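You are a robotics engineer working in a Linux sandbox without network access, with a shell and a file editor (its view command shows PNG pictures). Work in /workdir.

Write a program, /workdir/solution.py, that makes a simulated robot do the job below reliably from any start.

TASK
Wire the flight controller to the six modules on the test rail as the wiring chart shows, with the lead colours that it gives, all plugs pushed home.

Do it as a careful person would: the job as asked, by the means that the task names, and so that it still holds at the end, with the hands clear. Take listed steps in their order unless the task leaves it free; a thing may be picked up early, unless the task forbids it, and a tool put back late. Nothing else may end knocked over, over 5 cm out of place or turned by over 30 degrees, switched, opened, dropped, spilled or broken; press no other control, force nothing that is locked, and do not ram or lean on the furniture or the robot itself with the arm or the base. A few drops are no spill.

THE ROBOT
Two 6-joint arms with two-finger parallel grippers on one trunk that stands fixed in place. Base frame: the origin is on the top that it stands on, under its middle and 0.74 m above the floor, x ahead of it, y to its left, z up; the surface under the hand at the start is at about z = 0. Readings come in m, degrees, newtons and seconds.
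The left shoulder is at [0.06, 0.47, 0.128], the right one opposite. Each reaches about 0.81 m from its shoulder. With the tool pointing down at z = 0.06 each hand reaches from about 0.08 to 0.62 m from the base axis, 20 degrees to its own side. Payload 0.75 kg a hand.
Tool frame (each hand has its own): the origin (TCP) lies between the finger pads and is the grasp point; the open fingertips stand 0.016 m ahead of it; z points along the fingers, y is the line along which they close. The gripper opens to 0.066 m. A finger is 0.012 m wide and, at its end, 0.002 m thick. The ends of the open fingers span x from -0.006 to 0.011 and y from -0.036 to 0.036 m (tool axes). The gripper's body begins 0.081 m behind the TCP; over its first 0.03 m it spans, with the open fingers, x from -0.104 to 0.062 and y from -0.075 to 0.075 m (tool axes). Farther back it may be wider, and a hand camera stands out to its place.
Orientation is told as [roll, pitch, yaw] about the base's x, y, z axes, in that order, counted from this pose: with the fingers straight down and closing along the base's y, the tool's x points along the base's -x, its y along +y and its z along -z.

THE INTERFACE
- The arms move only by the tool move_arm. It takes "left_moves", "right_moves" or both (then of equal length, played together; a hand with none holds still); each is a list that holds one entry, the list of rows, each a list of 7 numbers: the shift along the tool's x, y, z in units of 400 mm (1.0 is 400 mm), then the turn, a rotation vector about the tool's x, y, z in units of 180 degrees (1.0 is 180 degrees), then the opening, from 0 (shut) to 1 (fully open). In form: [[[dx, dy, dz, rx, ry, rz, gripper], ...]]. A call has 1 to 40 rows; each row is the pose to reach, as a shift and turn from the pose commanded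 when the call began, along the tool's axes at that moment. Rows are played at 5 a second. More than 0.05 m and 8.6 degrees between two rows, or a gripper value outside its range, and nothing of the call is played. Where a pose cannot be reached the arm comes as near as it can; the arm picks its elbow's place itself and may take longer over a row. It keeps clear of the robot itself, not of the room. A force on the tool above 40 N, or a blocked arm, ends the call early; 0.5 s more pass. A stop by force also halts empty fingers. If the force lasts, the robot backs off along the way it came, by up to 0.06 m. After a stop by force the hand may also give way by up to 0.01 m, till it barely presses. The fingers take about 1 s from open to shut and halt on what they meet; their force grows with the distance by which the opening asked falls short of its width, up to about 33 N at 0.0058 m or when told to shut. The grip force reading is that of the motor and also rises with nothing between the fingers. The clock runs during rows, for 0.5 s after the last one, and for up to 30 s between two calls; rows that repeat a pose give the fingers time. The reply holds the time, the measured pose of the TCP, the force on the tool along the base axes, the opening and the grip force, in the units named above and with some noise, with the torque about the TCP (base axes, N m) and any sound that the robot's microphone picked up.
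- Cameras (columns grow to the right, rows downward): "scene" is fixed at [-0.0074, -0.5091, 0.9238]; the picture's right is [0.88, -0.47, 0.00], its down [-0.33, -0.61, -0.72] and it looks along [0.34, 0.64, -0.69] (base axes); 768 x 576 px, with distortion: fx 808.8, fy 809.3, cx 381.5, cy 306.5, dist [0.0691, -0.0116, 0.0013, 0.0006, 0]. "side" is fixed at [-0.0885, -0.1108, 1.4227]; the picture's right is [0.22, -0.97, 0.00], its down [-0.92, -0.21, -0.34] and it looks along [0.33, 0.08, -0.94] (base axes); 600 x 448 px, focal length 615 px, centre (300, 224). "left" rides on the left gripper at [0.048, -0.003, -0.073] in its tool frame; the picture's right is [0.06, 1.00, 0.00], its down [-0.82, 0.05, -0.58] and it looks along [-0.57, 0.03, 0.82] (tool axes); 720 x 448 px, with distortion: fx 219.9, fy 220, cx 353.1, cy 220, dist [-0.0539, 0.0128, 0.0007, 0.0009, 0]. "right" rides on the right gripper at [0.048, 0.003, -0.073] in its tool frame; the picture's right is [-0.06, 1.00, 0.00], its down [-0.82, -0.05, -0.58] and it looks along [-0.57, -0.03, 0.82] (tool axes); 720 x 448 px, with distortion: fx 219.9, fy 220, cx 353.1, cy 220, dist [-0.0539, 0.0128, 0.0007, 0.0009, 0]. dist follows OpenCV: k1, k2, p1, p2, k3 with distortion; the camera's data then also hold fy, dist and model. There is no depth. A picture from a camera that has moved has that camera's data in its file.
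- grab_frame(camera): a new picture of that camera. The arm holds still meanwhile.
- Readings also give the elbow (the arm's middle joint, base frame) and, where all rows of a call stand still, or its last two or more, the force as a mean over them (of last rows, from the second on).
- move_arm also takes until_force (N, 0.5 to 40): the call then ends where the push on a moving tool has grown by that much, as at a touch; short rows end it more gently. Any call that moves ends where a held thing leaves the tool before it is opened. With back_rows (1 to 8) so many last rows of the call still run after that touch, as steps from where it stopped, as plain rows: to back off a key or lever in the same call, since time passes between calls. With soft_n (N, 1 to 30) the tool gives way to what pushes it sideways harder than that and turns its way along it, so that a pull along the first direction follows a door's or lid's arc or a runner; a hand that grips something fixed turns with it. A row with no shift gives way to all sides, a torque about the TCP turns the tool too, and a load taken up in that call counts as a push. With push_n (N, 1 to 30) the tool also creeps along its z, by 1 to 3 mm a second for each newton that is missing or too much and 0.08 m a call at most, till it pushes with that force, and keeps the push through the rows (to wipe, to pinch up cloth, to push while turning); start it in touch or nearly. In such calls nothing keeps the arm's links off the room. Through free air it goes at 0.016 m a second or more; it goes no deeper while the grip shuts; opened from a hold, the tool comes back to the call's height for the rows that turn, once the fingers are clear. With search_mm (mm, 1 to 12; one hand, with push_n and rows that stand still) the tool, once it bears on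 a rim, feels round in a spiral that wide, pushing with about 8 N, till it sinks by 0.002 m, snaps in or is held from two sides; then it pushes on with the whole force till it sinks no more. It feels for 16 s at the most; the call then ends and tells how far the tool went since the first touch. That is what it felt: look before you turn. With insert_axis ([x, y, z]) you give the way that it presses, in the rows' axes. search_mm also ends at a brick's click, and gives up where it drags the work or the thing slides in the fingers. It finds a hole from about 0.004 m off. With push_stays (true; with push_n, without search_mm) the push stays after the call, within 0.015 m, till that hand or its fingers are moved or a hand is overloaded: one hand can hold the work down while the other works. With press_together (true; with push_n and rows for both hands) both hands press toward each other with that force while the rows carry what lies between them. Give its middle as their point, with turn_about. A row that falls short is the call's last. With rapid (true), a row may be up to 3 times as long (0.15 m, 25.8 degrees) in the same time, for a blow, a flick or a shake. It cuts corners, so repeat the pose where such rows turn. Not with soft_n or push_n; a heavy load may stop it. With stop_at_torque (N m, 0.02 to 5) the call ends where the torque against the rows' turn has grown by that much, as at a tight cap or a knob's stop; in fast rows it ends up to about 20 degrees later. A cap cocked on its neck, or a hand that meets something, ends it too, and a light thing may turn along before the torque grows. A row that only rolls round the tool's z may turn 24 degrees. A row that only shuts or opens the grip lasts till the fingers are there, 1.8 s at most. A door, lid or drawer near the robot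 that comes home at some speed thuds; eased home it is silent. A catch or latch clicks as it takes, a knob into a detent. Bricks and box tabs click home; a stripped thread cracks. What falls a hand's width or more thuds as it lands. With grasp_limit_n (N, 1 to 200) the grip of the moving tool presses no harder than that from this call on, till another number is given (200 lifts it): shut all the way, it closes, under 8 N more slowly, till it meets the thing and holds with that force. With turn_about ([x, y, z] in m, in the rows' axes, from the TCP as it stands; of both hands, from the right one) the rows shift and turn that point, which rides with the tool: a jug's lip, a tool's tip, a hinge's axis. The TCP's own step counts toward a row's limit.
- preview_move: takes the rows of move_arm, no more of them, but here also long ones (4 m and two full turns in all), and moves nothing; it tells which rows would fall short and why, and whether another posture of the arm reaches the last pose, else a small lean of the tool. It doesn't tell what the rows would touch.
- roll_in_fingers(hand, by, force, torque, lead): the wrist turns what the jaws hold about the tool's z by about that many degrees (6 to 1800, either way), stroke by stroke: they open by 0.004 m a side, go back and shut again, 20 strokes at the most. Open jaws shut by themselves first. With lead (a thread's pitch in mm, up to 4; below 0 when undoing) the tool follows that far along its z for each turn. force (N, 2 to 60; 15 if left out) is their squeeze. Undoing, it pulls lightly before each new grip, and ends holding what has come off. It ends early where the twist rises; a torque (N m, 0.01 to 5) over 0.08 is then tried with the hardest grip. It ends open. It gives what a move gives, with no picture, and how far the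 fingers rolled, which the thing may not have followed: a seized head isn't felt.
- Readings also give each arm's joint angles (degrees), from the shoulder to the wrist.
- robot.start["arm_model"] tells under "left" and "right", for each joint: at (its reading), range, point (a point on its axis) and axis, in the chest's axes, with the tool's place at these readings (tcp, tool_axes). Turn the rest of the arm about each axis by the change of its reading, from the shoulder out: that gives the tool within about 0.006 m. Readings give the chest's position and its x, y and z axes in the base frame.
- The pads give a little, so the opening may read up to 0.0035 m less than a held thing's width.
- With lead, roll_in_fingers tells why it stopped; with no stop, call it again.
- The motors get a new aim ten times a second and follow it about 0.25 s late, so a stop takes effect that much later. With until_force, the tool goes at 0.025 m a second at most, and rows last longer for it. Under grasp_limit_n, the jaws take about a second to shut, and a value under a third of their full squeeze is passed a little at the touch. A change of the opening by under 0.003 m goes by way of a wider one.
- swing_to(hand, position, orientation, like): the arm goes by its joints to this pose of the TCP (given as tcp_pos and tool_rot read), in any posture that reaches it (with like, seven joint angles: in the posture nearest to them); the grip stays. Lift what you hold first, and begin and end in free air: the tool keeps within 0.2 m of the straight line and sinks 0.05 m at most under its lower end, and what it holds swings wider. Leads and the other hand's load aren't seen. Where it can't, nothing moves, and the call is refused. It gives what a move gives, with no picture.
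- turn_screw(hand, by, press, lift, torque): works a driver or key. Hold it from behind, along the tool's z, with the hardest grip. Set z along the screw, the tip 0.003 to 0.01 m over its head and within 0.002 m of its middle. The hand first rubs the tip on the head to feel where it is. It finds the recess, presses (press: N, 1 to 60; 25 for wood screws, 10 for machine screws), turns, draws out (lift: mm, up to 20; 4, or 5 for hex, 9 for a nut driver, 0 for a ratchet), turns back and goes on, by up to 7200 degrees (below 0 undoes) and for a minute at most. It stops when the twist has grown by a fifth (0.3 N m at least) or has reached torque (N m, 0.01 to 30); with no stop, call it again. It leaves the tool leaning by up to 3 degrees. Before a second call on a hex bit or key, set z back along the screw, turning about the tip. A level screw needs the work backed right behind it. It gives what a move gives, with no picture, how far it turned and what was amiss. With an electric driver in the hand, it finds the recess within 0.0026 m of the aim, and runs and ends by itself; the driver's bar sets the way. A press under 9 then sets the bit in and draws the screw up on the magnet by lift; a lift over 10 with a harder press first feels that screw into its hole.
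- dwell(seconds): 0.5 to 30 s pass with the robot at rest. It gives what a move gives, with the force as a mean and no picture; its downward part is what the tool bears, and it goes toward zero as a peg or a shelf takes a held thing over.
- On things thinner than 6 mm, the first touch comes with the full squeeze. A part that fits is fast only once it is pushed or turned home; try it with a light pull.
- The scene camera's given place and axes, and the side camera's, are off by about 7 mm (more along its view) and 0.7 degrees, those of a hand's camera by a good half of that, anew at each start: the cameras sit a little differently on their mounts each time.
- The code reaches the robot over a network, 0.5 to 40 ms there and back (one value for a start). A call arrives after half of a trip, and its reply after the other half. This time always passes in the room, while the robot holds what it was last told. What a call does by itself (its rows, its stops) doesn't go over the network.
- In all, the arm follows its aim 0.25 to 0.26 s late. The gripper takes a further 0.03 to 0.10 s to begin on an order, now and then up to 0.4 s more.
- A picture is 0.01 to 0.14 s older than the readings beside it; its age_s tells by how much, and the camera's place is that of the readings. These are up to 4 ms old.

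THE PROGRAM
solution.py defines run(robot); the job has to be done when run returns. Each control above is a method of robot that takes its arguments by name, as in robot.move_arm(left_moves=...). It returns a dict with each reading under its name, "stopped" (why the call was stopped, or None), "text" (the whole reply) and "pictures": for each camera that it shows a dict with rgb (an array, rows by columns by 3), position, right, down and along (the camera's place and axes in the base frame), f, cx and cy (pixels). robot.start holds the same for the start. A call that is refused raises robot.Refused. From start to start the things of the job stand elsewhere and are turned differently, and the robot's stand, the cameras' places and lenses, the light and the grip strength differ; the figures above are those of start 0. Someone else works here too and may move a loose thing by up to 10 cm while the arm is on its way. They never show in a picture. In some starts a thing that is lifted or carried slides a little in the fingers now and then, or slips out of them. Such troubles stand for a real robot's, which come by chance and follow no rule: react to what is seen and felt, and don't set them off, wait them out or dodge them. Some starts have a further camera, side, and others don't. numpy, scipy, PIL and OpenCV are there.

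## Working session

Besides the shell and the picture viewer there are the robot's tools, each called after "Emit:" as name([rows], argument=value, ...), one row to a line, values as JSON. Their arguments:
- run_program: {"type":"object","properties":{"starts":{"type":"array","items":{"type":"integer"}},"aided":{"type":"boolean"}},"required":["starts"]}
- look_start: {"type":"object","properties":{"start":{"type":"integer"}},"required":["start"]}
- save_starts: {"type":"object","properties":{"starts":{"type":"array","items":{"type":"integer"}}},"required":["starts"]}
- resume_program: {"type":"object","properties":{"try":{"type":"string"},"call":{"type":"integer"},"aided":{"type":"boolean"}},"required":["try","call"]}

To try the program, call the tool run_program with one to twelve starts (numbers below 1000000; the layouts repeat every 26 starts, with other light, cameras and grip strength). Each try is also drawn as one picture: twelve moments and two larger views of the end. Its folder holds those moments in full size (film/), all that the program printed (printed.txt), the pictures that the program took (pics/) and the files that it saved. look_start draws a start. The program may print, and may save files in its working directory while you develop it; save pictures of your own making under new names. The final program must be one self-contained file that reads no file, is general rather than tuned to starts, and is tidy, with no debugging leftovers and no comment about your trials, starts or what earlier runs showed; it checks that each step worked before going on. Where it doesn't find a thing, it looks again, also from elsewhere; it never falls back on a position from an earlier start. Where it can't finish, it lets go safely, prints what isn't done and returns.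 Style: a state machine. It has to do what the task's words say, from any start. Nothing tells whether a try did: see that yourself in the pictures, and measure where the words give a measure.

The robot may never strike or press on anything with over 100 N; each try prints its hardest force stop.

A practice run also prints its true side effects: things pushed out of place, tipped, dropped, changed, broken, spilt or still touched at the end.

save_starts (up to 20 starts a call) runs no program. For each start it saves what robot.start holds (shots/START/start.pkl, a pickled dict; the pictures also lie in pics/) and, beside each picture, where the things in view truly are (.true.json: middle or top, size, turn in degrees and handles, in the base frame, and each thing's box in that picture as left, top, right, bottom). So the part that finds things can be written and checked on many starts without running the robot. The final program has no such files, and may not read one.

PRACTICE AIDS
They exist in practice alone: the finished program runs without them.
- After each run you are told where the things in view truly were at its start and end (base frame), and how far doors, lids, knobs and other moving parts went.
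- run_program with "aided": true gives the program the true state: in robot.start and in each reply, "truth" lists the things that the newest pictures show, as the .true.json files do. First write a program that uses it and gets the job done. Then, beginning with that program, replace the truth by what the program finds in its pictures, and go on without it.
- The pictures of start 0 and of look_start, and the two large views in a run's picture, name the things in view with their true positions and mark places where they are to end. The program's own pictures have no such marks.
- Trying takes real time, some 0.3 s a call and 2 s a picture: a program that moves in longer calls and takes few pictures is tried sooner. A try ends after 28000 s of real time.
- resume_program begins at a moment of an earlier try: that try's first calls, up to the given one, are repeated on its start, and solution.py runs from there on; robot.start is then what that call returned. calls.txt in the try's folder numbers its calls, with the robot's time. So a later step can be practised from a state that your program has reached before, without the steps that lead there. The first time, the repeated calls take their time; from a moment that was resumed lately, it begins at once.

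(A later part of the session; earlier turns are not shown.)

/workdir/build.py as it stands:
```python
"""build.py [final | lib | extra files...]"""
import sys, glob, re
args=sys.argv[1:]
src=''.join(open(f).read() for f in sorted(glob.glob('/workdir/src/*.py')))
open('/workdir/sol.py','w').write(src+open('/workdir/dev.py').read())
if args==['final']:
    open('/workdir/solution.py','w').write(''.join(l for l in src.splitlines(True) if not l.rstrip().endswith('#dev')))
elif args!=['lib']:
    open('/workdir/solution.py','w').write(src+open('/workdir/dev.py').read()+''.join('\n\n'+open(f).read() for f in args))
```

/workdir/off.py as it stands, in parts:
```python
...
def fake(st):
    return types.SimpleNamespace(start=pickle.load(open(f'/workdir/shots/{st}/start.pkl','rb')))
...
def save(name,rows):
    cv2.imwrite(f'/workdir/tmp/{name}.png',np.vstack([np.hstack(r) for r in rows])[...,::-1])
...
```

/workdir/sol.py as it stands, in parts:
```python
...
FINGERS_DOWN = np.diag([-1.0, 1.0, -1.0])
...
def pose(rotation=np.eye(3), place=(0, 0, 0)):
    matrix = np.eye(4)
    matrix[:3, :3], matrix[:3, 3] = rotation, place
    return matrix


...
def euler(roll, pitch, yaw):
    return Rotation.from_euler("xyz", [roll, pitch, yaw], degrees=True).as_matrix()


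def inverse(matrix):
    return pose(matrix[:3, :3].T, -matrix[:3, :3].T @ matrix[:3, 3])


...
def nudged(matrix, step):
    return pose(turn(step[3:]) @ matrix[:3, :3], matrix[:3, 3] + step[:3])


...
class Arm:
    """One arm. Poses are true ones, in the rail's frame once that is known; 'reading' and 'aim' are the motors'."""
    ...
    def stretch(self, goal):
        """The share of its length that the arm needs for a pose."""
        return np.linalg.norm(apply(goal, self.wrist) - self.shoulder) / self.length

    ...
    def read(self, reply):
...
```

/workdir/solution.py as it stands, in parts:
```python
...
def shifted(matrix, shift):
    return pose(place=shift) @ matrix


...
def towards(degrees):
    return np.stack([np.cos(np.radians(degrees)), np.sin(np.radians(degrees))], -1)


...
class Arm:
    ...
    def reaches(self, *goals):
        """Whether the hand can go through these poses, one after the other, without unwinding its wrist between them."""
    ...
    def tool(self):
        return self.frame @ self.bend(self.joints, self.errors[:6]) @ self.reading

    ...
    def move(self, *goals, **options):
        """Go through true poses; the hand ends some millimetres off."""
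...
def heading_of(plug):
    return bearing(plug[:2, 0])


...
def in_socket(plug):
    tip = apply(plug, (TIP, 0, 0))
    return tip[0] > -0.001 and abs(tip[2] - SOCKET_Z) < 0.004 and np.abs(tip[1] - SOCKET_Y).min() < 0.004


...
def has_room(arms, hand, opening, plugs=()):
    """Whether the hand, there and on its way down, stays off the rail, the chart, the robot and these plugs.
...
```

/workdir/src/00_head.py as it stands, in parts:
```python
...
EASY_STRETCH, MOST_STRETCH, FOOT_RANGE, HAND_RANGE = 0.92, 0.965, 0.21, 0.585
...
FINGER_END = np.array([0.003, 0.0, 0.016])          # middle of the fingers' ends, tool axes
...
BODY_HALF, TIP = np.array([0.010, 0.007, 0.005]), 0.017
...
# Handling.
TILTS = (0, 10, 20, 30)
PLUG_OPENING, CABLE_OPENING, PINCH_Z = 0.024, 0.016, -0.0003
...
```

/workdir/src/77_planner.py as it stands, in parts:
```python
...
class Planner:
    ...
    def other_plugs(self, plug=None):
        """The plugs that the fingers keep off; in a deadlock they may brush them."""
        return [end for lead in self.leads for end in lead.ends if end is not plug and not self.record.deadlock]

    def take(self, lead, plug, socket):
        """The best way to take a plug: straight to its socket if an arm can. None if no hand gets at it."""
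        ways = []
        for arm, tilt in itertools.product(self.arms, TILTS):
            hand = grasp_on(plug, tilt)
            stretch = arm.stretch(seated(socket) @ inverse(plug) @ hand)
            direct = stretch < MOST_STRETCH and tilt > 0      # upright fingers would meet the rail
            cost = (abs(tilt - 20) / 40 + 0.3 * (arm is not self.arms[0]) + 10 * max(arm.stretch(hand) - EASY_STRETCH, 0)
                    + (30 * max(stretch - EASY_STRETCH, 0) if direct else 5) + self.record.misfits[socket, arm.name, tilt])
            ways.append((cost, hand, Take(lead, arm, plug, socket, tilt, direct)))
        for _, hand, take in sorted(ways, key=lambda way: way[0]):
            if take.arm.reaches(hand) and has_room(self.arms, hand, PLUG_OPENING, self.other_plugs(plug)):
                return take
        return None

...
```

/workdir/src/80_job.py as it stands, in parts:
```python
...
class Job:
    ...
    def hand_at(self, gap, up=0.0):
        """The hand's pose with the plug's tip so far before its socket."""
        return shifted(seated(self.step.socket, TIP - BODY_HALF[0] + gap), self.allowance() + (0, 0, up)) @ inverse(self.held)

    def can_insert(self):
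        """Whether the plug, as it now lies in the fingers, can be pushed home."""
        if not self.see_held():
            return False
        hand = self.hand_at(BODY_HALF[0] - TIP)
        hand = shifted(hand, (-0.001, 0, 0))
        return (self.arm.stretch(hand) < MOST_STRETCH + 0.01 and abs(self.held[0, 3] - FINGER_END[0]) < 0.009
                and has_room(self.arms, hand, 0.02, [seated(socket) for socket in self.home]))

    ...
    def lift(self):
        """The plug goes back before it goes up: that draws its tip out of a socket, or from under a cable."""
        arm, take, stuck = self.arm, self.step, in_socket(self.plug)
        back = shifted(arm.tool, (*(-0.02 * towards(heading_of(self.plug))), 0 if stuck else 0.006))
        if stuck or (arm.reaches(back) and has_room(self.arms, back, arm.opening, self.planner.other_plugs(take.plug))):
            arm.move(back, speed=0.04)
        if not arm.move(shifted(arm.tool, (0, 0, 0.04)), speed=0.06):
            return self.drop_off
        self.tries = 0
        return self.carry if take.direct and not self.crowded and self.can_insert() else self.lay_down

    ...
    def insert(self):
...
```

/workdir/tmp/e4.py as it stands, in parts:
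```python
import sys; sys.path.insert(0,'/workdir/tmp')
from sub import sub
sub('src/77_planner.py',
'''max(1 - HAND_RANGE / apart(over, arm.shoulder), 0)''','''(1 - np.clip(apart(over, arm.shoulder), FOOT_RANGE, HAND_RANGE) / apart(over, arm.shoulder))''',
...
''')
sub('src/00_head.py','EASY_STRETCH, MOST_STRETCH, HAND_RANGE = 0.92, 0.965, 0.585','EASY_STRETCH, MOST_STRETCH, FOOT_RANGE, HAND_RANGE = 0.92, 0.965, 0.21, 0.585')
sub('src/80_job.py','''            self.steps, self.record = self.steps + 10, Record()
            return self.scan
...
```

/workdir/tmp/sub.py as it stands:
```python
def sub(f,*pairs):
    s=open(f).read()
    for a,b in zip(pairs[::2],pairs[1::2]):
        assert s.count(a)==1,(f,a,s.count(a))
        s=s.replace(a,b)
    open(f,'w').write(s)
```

```bash
cd /workdir; f=runs/030_start143/log.txt; n=$(grep -n -i "force" $f | head -1 | cut -d: -f1); grep -n -i "force\|blocked" runs/030_*/log.txt | cut -c1-330; echo; sed -n "$((n-40)),$((n+25))p" $f | cut -c1-250
```

```text
runs/030_start143/log.txt:327:201 mv l n2 [ -10.1 -136.6   34.2] [ 5.8 -3.5 -1.6] e[-0.8  0.1 10.1] F[-5.9  7.4 -4.2] op13.0 sq27.9 {'push_n': 15, 'search_mm': 3} the left tool went since the first touch: [0.0048, 0.0, -0.0006] | stops so far: 1, the hardest at 40 N | stopped in row 2 (left hand): the force on the tool passed it

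176 mv l n1 [ -60.  -151.    20.1] [  0.4 -20.1  -0.3] e[ 1.4 -1.2 10.5] F[ 0.6 -1.3 -0.7] op23.6 sq0.0  
177 mv l n5 [ -60.1 -150.8   20. ] [  0.4 -20.   -0.3] e[ 1.5 -1.4 10.6] F[ 0.9 -2.7  0.6] op13.0 sq28.6 {'grasp_limit_n': 200} 
== lift call 177 t 494 mem [322, 228]
178 mv l n3 [ -72.9 -145.4   19.8] [  0.6 -20.3   0.4] e[-5.6 -5.2 14.2] F[ 6.2 -6.4  2. ] op13.0 sq27.4  
179 mv l n4 [ -78.9 -144.8   47.5] [  1.9 -19.3  -0.7] e[ 3.4 -3.9 24.7] F[ 0.4 -1.2 -4. ] op13.0 sq27.9  
180 pic left
# held [ 1.1 -0.  11.3] [ 179.9    3.2 -180. ] 0.95
== carry call 180 t 501 mem [322, 228]
181 mv l n6 [ -50.8 -138.9   38.5] [-0.5  2.6 -0.6] e[2.1 0.1 4.4] F[0.6 0.  1.4] op13.0 sq28.0  
182 mv l n2 [ -45.6 -136.7   31.5] [ 0.3  3.4 -0.5] e[ 3.6 -0.6  8.8] F[-6.6  7.3 -0.1] op13.0 sq27.7  
183 pic left
# held [ 1.4  0.4 12.4] [179.9  -1.4 180. ] 0.99
== align call 183 t 508 mem [322, 228]
184 mv l n3 [ -35.7 -137.5   30. ] [ 0.5 -1.4 -0.5] e[ 1.9 -2.  22.6] F[  8.2 -10.1  -0.3] op13.0 sq28.4  
185 mv l n3 [ -29.1 -133.6   38.2] [ 0.1 -1.7  0.3] e[ 4.1 -2.7 23.8] F[-0.4  0.  -2.8] op13.0 sq28.0  
186 mv l n4 [ -25.9 -134.1   36.2] [ 0.1 -1.6  0.5] e[ 3.7 -1.2  8.1] F[-5.   4.7 -0.1] op13.0 sq28.1  
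187 mv l n1 [ -23.  -136.1   34.7] [ 0.1 -1.5  0. ] e[ 3.5 -0.5  7.9] F[-6.8  7.  -0.9] op13.0 sq28.4  
188 mv l n1 [ -18.4 -134.2   33.8] [ 0.1 -1.5  0. ] e[ 2.8 -1.6  8.2] F[-7.9  8.   0.1] op13.0 sq28.0  
# tip [-2.4  1.3  0.4]
== insert call 188 t 518 mem [322, 228]
189 mv l n1 [ -16.8 -135.7   33.5] [ 0.  -0.9  0. ] e[ 4.9 -0.4  8.5] F[-8.6  7.9  0.4] op13.0 sq28.0  
# touch [-1.  -0.2 -0.1]
190 mv l n2 [  -7.2 -139.7   41.5] [ 3.8  2.9 -1.2] e[-4.7  3.5  0.9] F[-4.8  4.8 -3.5] op13.0 sq28.1 {'push_n': 15, 'search_mm': 3} left hand out of reach, approached as far as the arm can: row 2 (row 2: the arm is stretched; short by 0.0 m and 0.0 
191 mv l n0 [  -8.6 -138.2   37.3] [ 4.3  3.5 -1.1] e[ 1.4 -1.5  4.3] F[ 2. -2. 11.] op13.0 sq28.1 {'swing': 1} 
# in 9 left 20 [ 6.2 -2.1  2.6] False
192 pic left
== withdraw call 192 t 540 mem [322, 228]
193 mv l n5 [ -40.7 -137.8   34.3] [ 4.4  3.8 -1.4] e[ 1.6 -3.8 22.2] F[ 9.5 -9.6 -0.6] op13.0 sq28.2  
194 pic left
# held [ 2.7  0.3 12.8] [180.   -6.8 179.9] 1.0
== align call 194 t 546 mem [322, 228]
195 mv l n2 [ -34.7 -135.6   34.7] [-0.4 -6.7 -0. ] e[ 1.6 -2.3 21.4] F[ 7.7 -7.4 -1.2] op13.0 sq28.0  
196 mv l n4 [ -29.4 -133.4   34. ] [ 0.3 -6.8  0.4] e[ 3.7 -1.6  9.1] F[-6.6  7.  -0.4] op13.0 sq28.4  
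197 mv l n1 [ -27.  -133.5   33.7] [ 0.2 -7.   0.5] e[ 5.4 -2.1  9.7] F[-5.   6.4 -0.6] op13.0 sq28.1  
198 mv l n1 [ -21.4 -134.7   34.4] [-0.3 -7.   0.3] e[ 3.2 -2.4  9.4] F[-6.4  6.6 -0.9] op13.0 sq28.1  
199 mv l n1 [ -19.5 -135.5   34.6] [-0.2 -7.  -0.1] e[ 4.1 -1.6  9.2] F[-5.9  6.7  0.3] op13.0 sq27.9  
# tip [-3.6 -0.2  0.6]
== insert call 199 t 558 mem [322, 228]
200 mv l n1 [ -16.8 -135.1   34.5] [ 0.3 -6.7 -0.3] e[ 5.9 -1.4  9.1] F[-6.3  6.9 -0.8] op13.0 sq28.0  
# touch [-1.   0.2  0.4]
201 mv l n2 [ -10.1 -136.6   34.2] [ 5.8 -3.5 -1.6] e[-0.8  0.1 10.1] F[-5.9  7.4 -4.2] op13.0 sq27.9 {'push_n': 15, 'search_mm': 3} the left tool went since the first touch: [0.0048, 0.0, -0.0006] | stops so far: 1, the hardest at 40 N | stopped in 
202 mv l n0 [ -10.  -136.6   34. ] [ 5.8 -3.5 -1.6] e[-0.1  0.   0.2] F[-1.2  0.4  5.8] op13.0 sq28.1 {'swing': 1} stops so far: 1, the hardest at 40 N
# in 9 left 20 [ 5.1 -0.2 -0.9] False
203 pic left
== withdraw call 203 t 582 mem [322, 228]
204 mv l n5 [ -40.4 -136.2   32.5] [ 5.9 -3.2 -1.4] e[ 1.  -3.8 21.8] F[ 9.  -9.  -1.5] op13.0 sq28.2  stops so far: 1, the hardest at 40 N
205 pic left
# held [ 3.   0.1 12.6] [ 180.    -3.1 -179.5] 0.99
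== align call 205 t 588 mem [322, 228]
206 mv l n3 [ -33.4 -133.5   34. ] [ 0.1 -3.1  1.4] e[ 2.9 -2.8 21.9] F[ 7.5 -9.2 -1.9] op13.0 sq28.0  stops so far: 1, the hardest at 40 N
207 mv l n3 [ -29.5 -134.5   34.5] [-0.  -2.7  0.7] e[ 3.9 -2.6  8.7] F[-7.2  6.7 -0.6] op13.0 sq28.2  stops so far: 1, the hardest at 40 N
208 mv l n1 [ -27.3 -135.5   34.7] [-0.  -2.7  0.5] e[ 5.7 -2.   8.2] F[-5.3  7.4 -0.1] op13.0 sq28.0  stops so far: 1, the hardest at 40 N
209 mv l n1 [ -21.7 -135.1   33.3] [-0.1 -2.9  0.6] e[ 4.8 -2.2  9.2] F[-6.9  7.  -0.3] op13.0 sq27.7  stops so far: 1, the hardest at 40 N
210 mv l n2 [ -17.  -134.6   34.3] [-0.2 -3.1  0.6] e[ 4.9 -1.3  8.7] F[-7.   8.3 -0.6] op13.0 sq28.4  stops so far: 1, the hardest at 40 N
# tip [-2.3  0.4  0.6]
== insert call 210 t 597 mem [322, 228]
211 mv l n1 [ -14.9 -135.3   34. ] [ 0.2 -3.1  0.5] e[ 6.4 -0.4  8.8] F[-8.6  7.9  0.2] op13.0 sq28.5  stops so far: 1, the hardest at 40 N
# touch [-0.2 -0.2  0.4]
212 mv l n2 [ -10.9 -136.5   33.7] [ 5.7 -0.3 -1.6] e[2.4 0.8 9.8] F[-7.4  7.4 -4.5] op13.0 sq28.1 {'push_n': 15, 'search_mm': 3} the left tool went since the first touch: [0.0029, 0.0001, -0.0004] | stops so far: 1, the hardest at 40 N | stopped in 
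213 mv l n0 [ -10.8 -136.6   33.5] [ 5.7 -0.3 -1.6] e[-0.1  0.1  0.2] F[-5.9  6.6  5.9] op13.0 sq28.2 {'swing': 1} stops so far: 1, the hardest at 40 N
# in 9 left 20 [ 3.3 -0.8 -0.8] False
214 pic left
== withdraw call 214 t 619 mem [322, 228]
215 mv l n5 [ -39.8 -136.7   31.7] [ 5.7 -0.3 -1.8] e[ 1.7 -4.  22. ] F[ 9.5 -9.2 -0.6] op13.0 sq27.6  stops so far: 1, the hardest at 40 N
216 pic left
# held [ 3.   0.1 12.3] [-180.     1.5 -179.7] 0.99
```

```bash
cd /workdir; cat > tmp/t_h.py <<'EOF'
import re,glob,sys,numpy as np
num=lambda s:[float(v) for v in re.findall(r'-?\d+\.?\d*(?:e-?\d+)?',s)]
for pat in ('02[68]','030'):
    H=[];ins=[];lifts=[]
    for f in sorted(glob.glob(f'runs/{pat}_*/log.txt')):
        L=open(f).read().split('\n'); first=False
        for i,l in enumerate(L):
            if l.startswith('# step') and 'take' in l: tilt=int(l.split()[7])
            if l.startswith('== grasp'): first=True
            if l.startswith('== lift'):
                mv=[m for m in L[i-3:i+3] if ' mv ' in m]
                lifts.append(sum(' mv ' in m for m in L[i+1:i+3]))
            if l.startswith('# held') and first:
                v=num(l); first=False; H.append([v[0],v[2],(v[4]+tilt if v[4]<0 else v[4]-tilt),v[6]])
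            if l.startswith('# in '): ins.append((int(l.split()[2]),l.endswith('True')))
    H=np.array(H); print(pat,len(H),np.percentile(H,[2,10,50,90,98],axis=0).round(2).T.tolist()); ins=np.array(ins); print(' pushes',len(ins),'missed',(ins[:,1]==0).sum(), np.bincount(ins[ins[:,1]==0,0],minlength=12), np.bincount(lifts))
EOF
./py tmp/t_h.py; grep -A4 "== lift" runs/030_start144/log.txt | cut -c1-140 | head -40; grep -B3 "SETBACK red its cable" runs/030_start144/log.txt | cut -c1-300; grep -A6 "== hoist" runs/030_start144/log.txt | grep -i "out of\|stopped\|left the" | cut -c1-400
```

```text
02[68] 238 [[-1.9, -1.1, 0.2, 1.4, 2.13], [12.7, 13.5, 15.1, 16.9, 17.73], [-10.93, -1.8, -0.5, 0.43, 1.18], [0.83, 0.89, 0.95, 0.98, 0.98]]
 pushes 251 missed 22 [0 0 2 1 0 3 0 0 0 2 8 6] []
030 99 [[-2.02, -1.0, 0.2, 1.12, 1.92], [12.09, 13.44, 15.1, 16.8, 17.31], [-8.16, -1.62, -0.4, 0.22, 9.66], [0.88, 0.91, 0.95, 0.97, 0.98]]
 pushes 106 missed 10 [0 0 0 0 0 0 0 0 0 7 2 1] [  0   2 100]
== lift call 157 t 488 mem [313, 274]
158 mv l n3 [-85.8 127.7  23.2] [ -0.3 -19.7 -14.1] e[ 1.4 -3.6  8.2] F[ 4.5 -1.4 -2.6] op13.0 sq20.6  
159 mv l n4 [-85.2 127.2  62.5] [ -0.1 -19.4 -14.1] e[ 4.  -2.  11.6] F[ 1.9 -0.7 -2. ] op13.0 sq20.5  
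160 pic left
# held [-0.1  0.3 14.9] [ 179.9  -20.  -180. ] 0.97
--
== lift call 201 t 581 mem [313, 274]
202 mv l n3 [-93.5 163.   25.2] [  0.1 -19.9  44.2] e[ 1.8 -2.1  7. ] F[ 3.7 -1.8 -3.6] op13.0 sq20.9  
203 mv l n4 [-92.7 161.8  65.7] [ -0.  -19.8  44.2] e[ 5.1 -3.  10.4] F[ 0.6 -0.6 -3.3] op13.0 sq21.5  
204 pic left
# held [ 0.3  0.3 15. ] [180.  -20.4 179.9] 0.9
--
== lift call 264 t 758 mem [313, 274]
265 mv l n3 [-81.4 229.2  23.7] [ -0.5 -19.9 -52.5] e[1.5 0.6 7.2] F[ 4.1  0.  -2.1] op12.9 sq21.1  
266 mv l n4 [-83.4 229.6  62.5] [ -0.5 -19.7 -52.5] e[ 6.2 -0.6 10.9] F[ 0.6  0.2 -3.8] op12.9 sq21.0  
267 pic left
# held [ 0.4  0.5 14. ] [ 179.8  -20.7 -179.8] 0.96
--
== lift call 302 t 847 mem [313, 276]
303 mv l n3 [-116.3  171.3   24.1] [  0.1 -20.2 -24.4] e[2.1 1.4 5.7] F[ 4.8 -1.8 -2.4] op13.2 sq20.9  
304 mv l n4 [-119.7  171.8   62.1] [ -0.2 -19.9 -24.2] e[ 5.2 -1.8  8.6] F[ 0.3 -0.7 -3.5] op13.2 sq20.9  
305 pic left
# held [ 1.9  0.3 13.9] [ 179.9  -21.3 -179.9] 0.96
--
== lift call 399 t 1153 mem [313, 282]
400 mv l n3 [-293.8   -3.4   24.2] [ -0.5 -20.   -1. ] e[-0.8 -1.9  6.8] F[ 1.2 -3.9 -2.9] op13.5 sq20.9  
401 mv l n4 [-295.    -3.3   62.6] [ -0.2 -19.8  -1.6] e[ 1.4 -4.7 10.1] F[-0.2 -0.4 -3.1] op13.2 sq20.6  
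402 pic left
# held [ 0.1  0.4 14.6] [ 179.8  -20.2 -179.7] 0.98
--
== lift call 437 t 1260 mem [313, 282]
438 mv l n3 [-232.7   64.1   23.5] [  0.6 -20.6  82.8] e[ 1.5 -5.1  3.2] F[-2.   4.1 -0.2] op12.8 sq21.4  
439 mv l n4 [-233.4   64.8   63.1] [  0.6 -20.7  82.8] e[ 2.6 -5.   8.8] F[ 0.1 -0.2 -3.8] op12.8 sq21.0  
440 pic left
# held [ 0.7  0.1 14. ] [ 179.9  -20.6 -179.9] 0.97
--
== lift call 500 t 1458 mem [313, 282]
501 mv r n3 [-189.2 -284.9   20.5] [ -1.  -19.6  25.2] e[ 1.9  2.8 12.1] F[ 3.1  5.9 -2.5] op13.2 sq20.9  
502 mv r n4 [-191.7 -286.8   58. ] [ -1.1 -19.1  25.1] e[ 5.2  5.9 15.2] F[-0.7  0.4 -4.7] op13.2 sq20.8  
503 pic right
353 mv l n0 [-266.4 -272.4  106.4] [ -0.1 -15.9 -74.7] e[-0.6 -1.3  4.4] F[ 0.  -0.4  1.3] op0.1 sq16.7 {'swing': 1} 
354 mv l n4 [-266.3 -271.9  105.5] [ -0.1 -15.7 -74.7] e[-0.7 -1.8  5.3] F[-0.3  1.9  1.5] op21.8 sq0.1 {'grasp_limit_n': 200} 
355 mv l n4 [-268.4 -264.5  123.1] [ -0.1 -14.8 -74.6] e[ 1.8 -3.  26.5] F[ 0.9 -1.7 -2.8] op21.8 sq0.1  
# SETBACK red its cable slipped or caught while it was lifted
352 mv l n27 [-267.  -273.7  110.8] [ -0.2 -16.4 -74.7] e[-62.8 -24.5 -81.3] F[-0.1  0.6 -1.5] op0.1 sq16.8  stopped in row 19 (left hand): the held thing left the tool
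```

```bash
cd /workdir; python3 build.py lib; cat > tmp/t_s.py <<'EOF'
from off import *
num=lambda s:[float(v) for v in re.findall(r'-?\d+\.?\d*(?:e-?\d+)?',s)]
A={n:Arm(fake(0),n) for n in ('left','right')}
rows=[]
for f in sorted(glob.glob('runs/02[368]_*/log.txt')+glob.glob('runs/030_*/log.txt')):
    L=open(f).read().split('\n'); first=False
    for i,l in enumerate(L):
        if l.startswith('# rail '):
            v=np.array(num(l.split('frame')[1])); A[l.split()[2]].frame=inverse(nudged(np.eye(4),v))
        if l.startswith('# step') and 'take' in l: tilt=int(l.split()[7]); step=l
        if l.startswith('== grasp'): first=True; k=0
        if l.startswith('# held'):
            held=num(l)
            if first and '030' in f and (abs(held[4]+tilt)>4 or held[2]<12.8): print(f[5:17],i,step,l,'\n   ','\n    '.join(x[:110] for x in L[i-6:i] if ' mv ' in x))
            first=False
        if l.startswith('# touch'):
            m=L[i-1]; p=num(m.split('[')[1])[:3]; r=num(m.split('[')[2])[:3]; tool=pose(euler(*r)@FINGERS_DOWN,np.array(p)/1000); touch=num(l)
        if l.startswith('# in '):
            w=l.split(); k+=1; rows.append((int(w[2]),w[3]=='left',tilt,-r[1],A[w[3]].stretch(tool),l.endswith('True'),k,*touch,held[0],held[2]))
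R=np.array(rows,float); np.save('tmp/pushes.npy',R)
for s in range(12):
    for left in (1,0):
        for t in (10,20,30):
            x=R[(R[:,0]==s)&(R[:,1]==left)&(R[:,2]==t)]
            if len(x)>2: print(s,'LR'[1-left],t,len(x),'miss',int((x[:,5]==0).sum()),'stretch %.3f'%np.median(x[:,4]))
for lo,hi in ((0,.85),(.85,.88),(.88,.9),(.9,.92),(.92,.93),(.93,.94),(.94,.95),(.95,.96),(.96,1)):
    x=R[(R[:,4]>=lo)&(R[:,4]<hi)]; print(lo,hi,'L',(x[:,1]==1).sum(),((x[:,1]==1)&(x[:,5]==0)).sum(),'R',(x[:,1]==0).sum(),((x[:,1]==0)&(x[:,5]==0)).sum())
for lo,hi in ((-20,5),(5,12),(12,17),(17,24),(24,33),(33,60)):
    x=R[(R[:,3]>=lo)&(R[:,3]<hi)]; print('tilt',lo,hi,len(x),(x[:,5]==0).sum())
EOF
./py tmp/t_s.py
```

```text
030_start143 292 # step white: take white 9 l 20  [[-55, -153], [-10, -135]] # held [ 1.1 -0.  11.3] [ 179.9    3.2 -180. ] 0.95 
    176 mv l n1 [ -60.  -151.    20.1] [  0.4 -20.1  -0.3] e[ 1.4 -1.2 10.5] F[ 0.6 -1.3 -0.7] op23.6 sq0.0  
    177 mv l n5 [ -60.1 -150.8   20. ] [  0.4 -20.   -0.3] e[ 1.5 -1.4 10.6] F[ 0.9 -2.7  0.6] op13.0 sq28.6 {'gra
    178 mv l n3 [ -72.9 -145.4   19.8] [  0.6 -20.3   0.4] e[-5.6 -5.2 14.2] F[ 6.2 -6.4  2. ] op13.0 sq27.4  
    179 mv l n4 [ -78.9 -144.8   47.5] [  1.9 -19.3  -0.7] e[ 3.4 -3.9 24.7] F[ 0.4 -1.2 -4. ] op13.0 sq27.9  
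030_start143 441 # step white: take white 9 l 30  [[-59, -149], [-10, -135]] # held [-0.3  0.  13.7] [ 179.9  -18.8 -179.8] 0.97 
    262 mv l n2 [ -67.9 -148.9   18.8] [  0.1 -30.    0.2] e[ 2.2 -2.4 13.6] F[ 0.7  0.2 -1.3] op24.2 sq0.1  stops
    263 mv l n5 [ -68.  -149.    18.8] [  0.  -29.9   0.3] e[ 2.3 -2.3 13.6] F[ 0.7 -1.8  0.2] op13.0 sq28.0 {'gra
    264 mv l n3 [ -87.8 -147.1   18.8] [  0.8 -29.5  -0. ] e[ 0.5 -2.4 18.7] F[ 3.4 -6.6 -2.5] op13.0 sq28.3  stop
    265 mv l n4 [ -91.  -143.4   54.6] [  1.5 -28.8  -0.5] e[ 3.6 -6.1 22.4] F[ 0.1 -0.8 -3.4] op13.0 sq28.3  stop
030_start143 1378 # step red: take red 11 r 20  [[-107, -149], [-10, -245]] # held [ 0.3 -0.  17.2] [ 179.9  -29.7 -179.8] 0.93 
    804 mv r n1 [-110.9 -146.4   21.4] [  0.5 -20.6  -1.2] e[ 2.8  0.6 10.7] F[2.3 4.4 1.2] op24.2 sq0.0  stops so
    805 mv r n5 [-111.4 -147.4   21.2] [  0.2 -20.5  -1.2] e[ 3.3  1.5 10.9] F[-2.  -4.8  0.6] op12.7 sq28.1 {'gra
    806 mv r n3 [-124.2 -149.1   21.5] [ -0.3 -20.8  -1.6] e[-3.6  4.3 19.8] F[ 4.7  9.6 -0.7] op12.7 sq28.0  stop
    807 mv r n4 [-128.9 -149.3   53.4] [ -1.5 -20.2  -0.9] e[ 5.7  1.8 28.6] F[-0.1  0.7 -4. ] op12.7 sq27.9  stop
030_start145 257 # step yellow: take yellow 7 l 20  [[-69, 181], [-10, 190]] # held [ 0.4  0.1 14.6] [ 180.   -24.1 -179.9] 0.95 
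    158 mv l n1 [-73.1 179.8  18.9] [  0.1 -20.1  23.9] e[ 0.8 -0.3  1.5] F[ 1.6 -0.3  2. ] op24.1 sq0.1  
    159 mv l n5 [-73.9 180.2  18.2] [  0.3 -19.9  23.8] e[ 1.6 -0.7  2.2] F[-1.   0.5  2.1] op12.7 sq33.2 {'grasp_
    160 mv l n3 [-90.7 171.7  25. ] [  0.1 -20.2  23.7] e[ 1.4 -0.5  7.4] F[ 4.6 -2.4 -2.4] op12.7 sq33.0  
    161 mv l n4 [-93.1 173.7  63.5] [  0.4 -20.1  23.7] e[ 5.9 -3.7 10.7] F[ 0.1  0.5 -2.9] op12.7 sq32.6  
030_start145 442 # step white: take white 9 l 20  [[-88, -151], [-10, -135]] # held [ 0.8  0.1 12.1] [-179.9  -21.8  179.7] 0.92 
    263 mv l n1 [ -93.5 -150.5   17.1] [  0.4 -20.2   6.7] e[ 2.2 -2.6  4.9] F[-3.2  4.   2.5] op23.5 sq0.0  
    264 mv l n5 [ -93.5 -150.9   17.1] [  0.3 -20.2   6.7] e[ 2.2 -2.2  4.9] F[-3.1  3.5  3.2] op12.7 sq32.9 {'gra
    265 mv l n3 [-104.5 -148.6   17.3] [  0.9 -20.4   7.4] e[-7.9 -4.7 10. ] F[ 4.9 -6.4  0.6] op12.7 sq33.7  
    266 mv l n4 [-111.  -146.8   44.5] [  2.6 -19.4   6. ] e[ 3.4 -5.2 22.7] F[ 0.4 -0.2 -3.2] op12.7 sq33.3  
030_start147 846 # step white: take white 0 l 20  [[-116, -36], [-10, 73]] # held [ 0.5 -0.2 12.7] [-180.   -21.3  179.9] 0.88 
    503 mv l n1 [-121.1  -38.    17.4] [  0.2 -20.1  38.2] e[ 2.8 -4.8  5. ] F[-4.3  4.2  1.9] op24.2 sq0.0  
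    504 mv l n5 [-120.9  -38.3   17.4] [  0.2 -20.1  38.2] e[ 2.6 -4.5  5. ] F[-2.6  2.4  0.8] op12.5 sq33.4 {'gra
    505 mv l n4 [-137.4  -51.    21.7] [  0.3 -20.2  38. ] e[ 2.2 -5.5 13.1] F[-0.4  1.9 -1.8] op12.5 sq32.9  
    506 mv l n4 [-138.4  -50.9   58.1] [  0.7 -20.   38.2] e[ 3.1 -4.2 17.1] F[ 1.6 -1.9 -2.8] op12.5 sq33.0  
030_start149 721 # step red: take red 11 r 20  [[-55, -250], [-10, -245]] # held [-1.2  0.4 15.8] [ 179.9  -28.1 -179.7] 0.92 
    429 mv r n1 [ -60.6 -250.3   20.1] [ -0.1 -20.3   8.5] e[1.8 1.4 4.3] F[0.8 0.3 1.7] op24.3 sq0.2  
    430 mv r n5 [ -60.8 -250.2   19.6] [  0.  -20.2   8.5] e[2.  1.3 4.8] F[0.8 1.2 4.5] op12.9 sq33.0 {'grasp_lim
    431 mv r n3 [ -74.3 -256.7   19.8] [ -0.5 -19.8   8. ] e[-4.8  5.5 11.7] F[6.5 6.2 0.5] op12.9 sq32.9  
    432 mv r n4 [ -78.9 -254.2   54.1] [ -1.2 -19.2   8.7] e[ 5.6  3.8 23.3] F[ 0.9  0.5 -3.7] op12.9 sq32.7  
030_start150 273 # step white: take white 9 l 20  [[-88, -133], [-10, -135]] # held [ 0.6  0.5 11.8] [179.9 -22.1 179.8] 0.93 
    169 mv l n1 [ -93.4 -134.1   16.6] [  0.1 -20.   31.9] e[ 4.1 -1.9  6. ] F[-4.   6.7  2. ] op24.1 sq0.6  
    170 mv l n5 [ -92.8 -133.6   16.5] [  0.1 -20.3  31.9] e[ 3.5 -2.4  6.1] F[-2.7  3.3  2.2] op12.9 sq26.8 {'gra
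    171 mv l n4 [-109.2 -143.3   21. ] [  0.5 -20.5  31.7] e[ 1.2 -4.4 13.2] F[-1.   4.4 -1.7] op12.9 sq27.7  
    172 mv l n4 [-110.  -143.4   50.9] [  1.6 -20.3  31.2] e[ 2.7 -3.  23. ] F[-0.2 -0.3 -4.4] op12.9 sq27.0  
030_start150 817 # step blue: take blue 4 l 20  [[-248, -62], [-10, -44]] # held [ 0.5  0.4 12.4] [-180.   -21.7  179.8] 0.95 
    481 mv l n1 [-252.7  -59.1   18.5] [  0.7 -20.1   1.5] e[-0.1 -3.9  3.3] F[0.1 1.4 0.8] op23.7 sq0.1  
    482 mv l n5 [-253.5  -59.1   18.2] [  0.8 -19.8   1.1] e[ 0.7 -3.8  3.6] F[-0.7 -0.1  1.8] op13.1 sq27.4 {'gra
    483 mv l n3 [-272.6  -60.1   21.4] [  0.9 -19.5   0.9] e[-0.1 -3.1  8.9] F[ 1.5 -4.3 -3.1] op13.1 sq27.2  
    484 mv l n4 [-274.1  -59.6   57.3] [  1.5 -19.2   0.9] e[ 2.1 -5.5 12.4] F[-0.6 -0.9 -3.4] op13.1 sq27.1  
030_start156 1059 # step yellow: take yellow 1 l 20  [[-280, 50], [-10, 44]] # held [ 0.7  0.5 13. ] [179.9  -7.8 179.3] 0.98 
    635 mv l n1 [-282.3   52.5   19.2] [  0.1 -19.9 -21.9] e[-0.6 -1.7  0.9] F[ 0.3 -0.3  3. ] op24.2 sq0.0  
    636 mv l n5 [-282.2   52.    18.9] [  0.  -20.1 -22.3] e[-0.8 -1.2  1.2] F[ 1.5 -2.   4.7] op13.0 sq28.3 {'gra
    637 mv l n3 [-300.8   59.4   25.7] [ -0.4 -20.  -21.6] e[-0.1 -1.7  3.7] F[ 1.9 -3.7 -2.1] op13.0 sq28.2  
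    638 mv l n4 [-302.1   57.7   66.7] [ -0.7 -20.  -21.7] e[ 1.7 -5.   7. ] F[-0.3 -0.6 -3.7] op13.0 sq28.2  
030_start156 1121 # step yellow: take yellow 7 l 20  [[-224, 113], [-10, 190]] # held [ 0.6  1.1 13.8] [179.9 -10.4 179.6] 0.96 
    672 mv l n1 [-225.   107.6   20.5] [  0. -20.  85.] e[ 0.8 -0.8 -0.4] F[ 0.1 -0.4  2.4] op24.3 sq0.0  
    673 mv l n5 [-224.7  107.7   19.9] [ -0.2 -20.   85.1] e[ 0.4 -0.9  0.2] F[-0.1  0.   5.3] op12.8 sq27.7 {'gra
    674 mv l n3 [-227.3   88.8   24.5] [  0.  -19.9  85. ] e[ 1.7 -3.2  2.8] F[-2.4  4.6 -0.3] op12.8 sq28.0  
    675 mv l n4 [-228.6   89.3   63.3] [  0.5 -20.   84.3] e[ 3.  -3.6  7.8] F[ 0.9  0.1 -3.1] op12.8 sq28.2  
0 L 20 37 miss 0 stretch 0.644
1 L 20 38 miss 0 stretch 0.675
2 L 20 43 miss 2 stretch 0.704
3 L 20 39 miss 1 stretch 0.735
4 L 20 38 miss 0 stretch 0.770
5 L 20 41 miss 3 stretch 0.801
6 L 20 37 miss 0 stretch 0.562
7 L 10 3 miss 0 stretch 0.624
7 L 20 35 miss 0 stretch 0.578
8 L 20 37 miss 0 stretch 0.608
9 L 20 48 miss 12 stretch 0.876
10 L 30 45 miss 11 stretch 0.915
10 R 30 4 miss 1 stretch 0.922
11 R 10 3 miss 1 stretch 0.924
11 R 20 44 miss 7 stretch 0.887
0 0.85 L 360 11 R 3 0
0.85 0.88 L 29 4 R 7 0
0.88 0.9 L 13 1 R 30 6
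0.9 0.92 L 33 9 R 6 1
0.92 0.93 L 8 2 R 2 1
0.93 0.94 L 4 1 R 2 1
0.94 0.95 L 3 3 R 1 0
0.95 0.96 L 1 1 R 0 0
0.96 1 L 3 3 R 0 0
tilt -20 5 8 7
tilt 5 12 21 7
tilt 12 17 37 1
tilt 17 24 372 17
tilt 24 33 59 12
tilt 33 60 8 0
```

```bash
cd /workdir; cat > tmp/e5.py <<'EOF'
import sys; sys.path.insert(0,'/workdir/tmp')
from sub import sub
sub('src/80_job.py',
'''        """The plug goes back before it goes up: that draws its tip out of a socket, or from under a cable."""
        arm, take, stuck = self.arm, self.step, in_socket(self.plug)
        back = shifted(arm.tool, (*(-0.02 * towards(heading_of(self.plug))), 0 if stuck else 0.006))
        if stuck or (arm.reaches(back) and has_room(self.arms, back, arm.opening, self.planner.other_plugs(take.plug))):
            arm.move(back, speed=0.04)
        if not arm.move(shifted(arm.tool, (0, 0, 0.04)), speed=0.06):
            return self.drop_off
''','''        """The plug goes back before it goes far up: that draws its tip out of a socket, or from under a cable."""
        arm, take, stuck = self.arm, self.step, in_socket(self.plug)
        free = shifted(arm.tool, (0, 0, 0 if stuck else 0.013))
        back = shifted(free, (*(-0.02 * towards(heading_of(self.plug))), 0))
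        if stuck or (arm.reaches(back) and has_room(self.arms, back, arm.opening, self.planner.other_plugs(take.plug))):
            arm.move(free, back, speed=0.04)
        if not arm.move(shifted(arm.tool, (0, 0, 0.062 - arm.tool[2, 3])), speed=0.06):
            return self.drop_off
''',
'''        hand = self.hand_at(BODY_HALF[0] - TIP)
        hand = shifted(hand, (-0.001, 0, 0))
        return (self.arm.stretch(hand) < MOST_STRETCH + 0.01 and abs(self.held[0, 3] - FINGER_END[0]) < 0.009
                and has_room''','''        hand = self.hand_at(BODY_HALF[0] - TIP + 0.001)
        return (self.arm.stretch(hand) < MOST_STRETCH + 0.01 and hand[0, 2] > np.sin(np.radians(LEAST_TILT))
                and abs(self.held[0, 3] - FINGER_END[0]) < 0.009
                and has_room''')
sub('src/00_head.py','TILTS = (0, 10, 20, 30)','TILTS, LEAST_TILT = (0, 10, 20, 30), 5')
sub('src/77_planner.py','direct = stretch < MOST_STRETCH and tilt > 0      #','direct = stretch < MOST_STRETCH and tilt > LEAST_TILT      #')
EOF
python3 tmp/e5.py; python3 build.py; python3 -m py_compile solution.py; grep -n "def lift" -A14 solution.py; grep -n "def can_insert" -A9 solution.py
```

```text
1807:    def lift(self):
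1808-        """The plug goes back before it goes far up: that draws its tip out of a socket, or from under a cable."""
1809-        arm, take, stuck = self.arm, self.step, in_socket(self.plug)
1810-        free = shifted(arm.tool, (0, 0, 0 if stuck else 0.013))
1811-        back = shifted(free, (*(-0.02 * towards(heading_of(self.plug))), 0))
1812-        if stuck or (arm.reaches(back) and has_room(self.arms, back, arm.opening, self.planner.other_plugs(take.plug))):
1813-            arm.move(free, back, speed=0.04)
1814-        if not arm.move(shifted(arm.tool, (0, 0, 0.062 - arm.tool[2, 3])), speed=0.06):
1815-            return self.drop_off
1816-        self.tries = 0
1817-        return self.carry if take.direct and not self.crowded and self.can_insert() else self.lay_down
1818-
1819-    def carry(self):
1820-        arm = self.arm
1821-        if not (arm.move(self.hand_at(0.04, 0.035), self.hand_at(0.034), speed=0.12) and arm.creep(self.hand_at(0.026))):
1670:    def can_insert(self):
1671-        """Whether the plug, as it now lies in the fingers, can be pushed home."""
1672-        if not self.see_held():
1673-            return False
1674-        hand = self.hand_at(BODY_HALF[0] - TIP + 0.001)
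1675-        return (self.arm.stretch(hand) < MOST_STRETCH + 0.01 and hand[0, 2] > np.sin(np.radians(LEAST_TILT))
1676-                and abs(self.held[0, 3] - FINGER_END[0]) < 0.009
1677-                and has_room(self.arms, hand, 0.02, [seated(socket) for socket in self.home]))
1678-
1679-    def tip_miss(self):
```

```bash
cd /workdir; cat > tmp/e6.py <<'EOF'
import sys; sys.path.insert(0,'/workdir/tmp')
from sub import sub
sub('src/80_job.py',
'''        free = shifted(arm.tool, (0, 0, 0 if stuck else 0.013))
''','''        free, height = shifted(arm.tool, (0, 0, 0 if stuck else 0.013)), arm.tool[2, 3] + 0.045
''','0.062 - arm.tool[2, 3]','height - arm.tool[2, 3]')
EOF
python3 tmp/e6.py; python3 build.py; python3 -m py_compile solution.py
```

```text
(no output)
```

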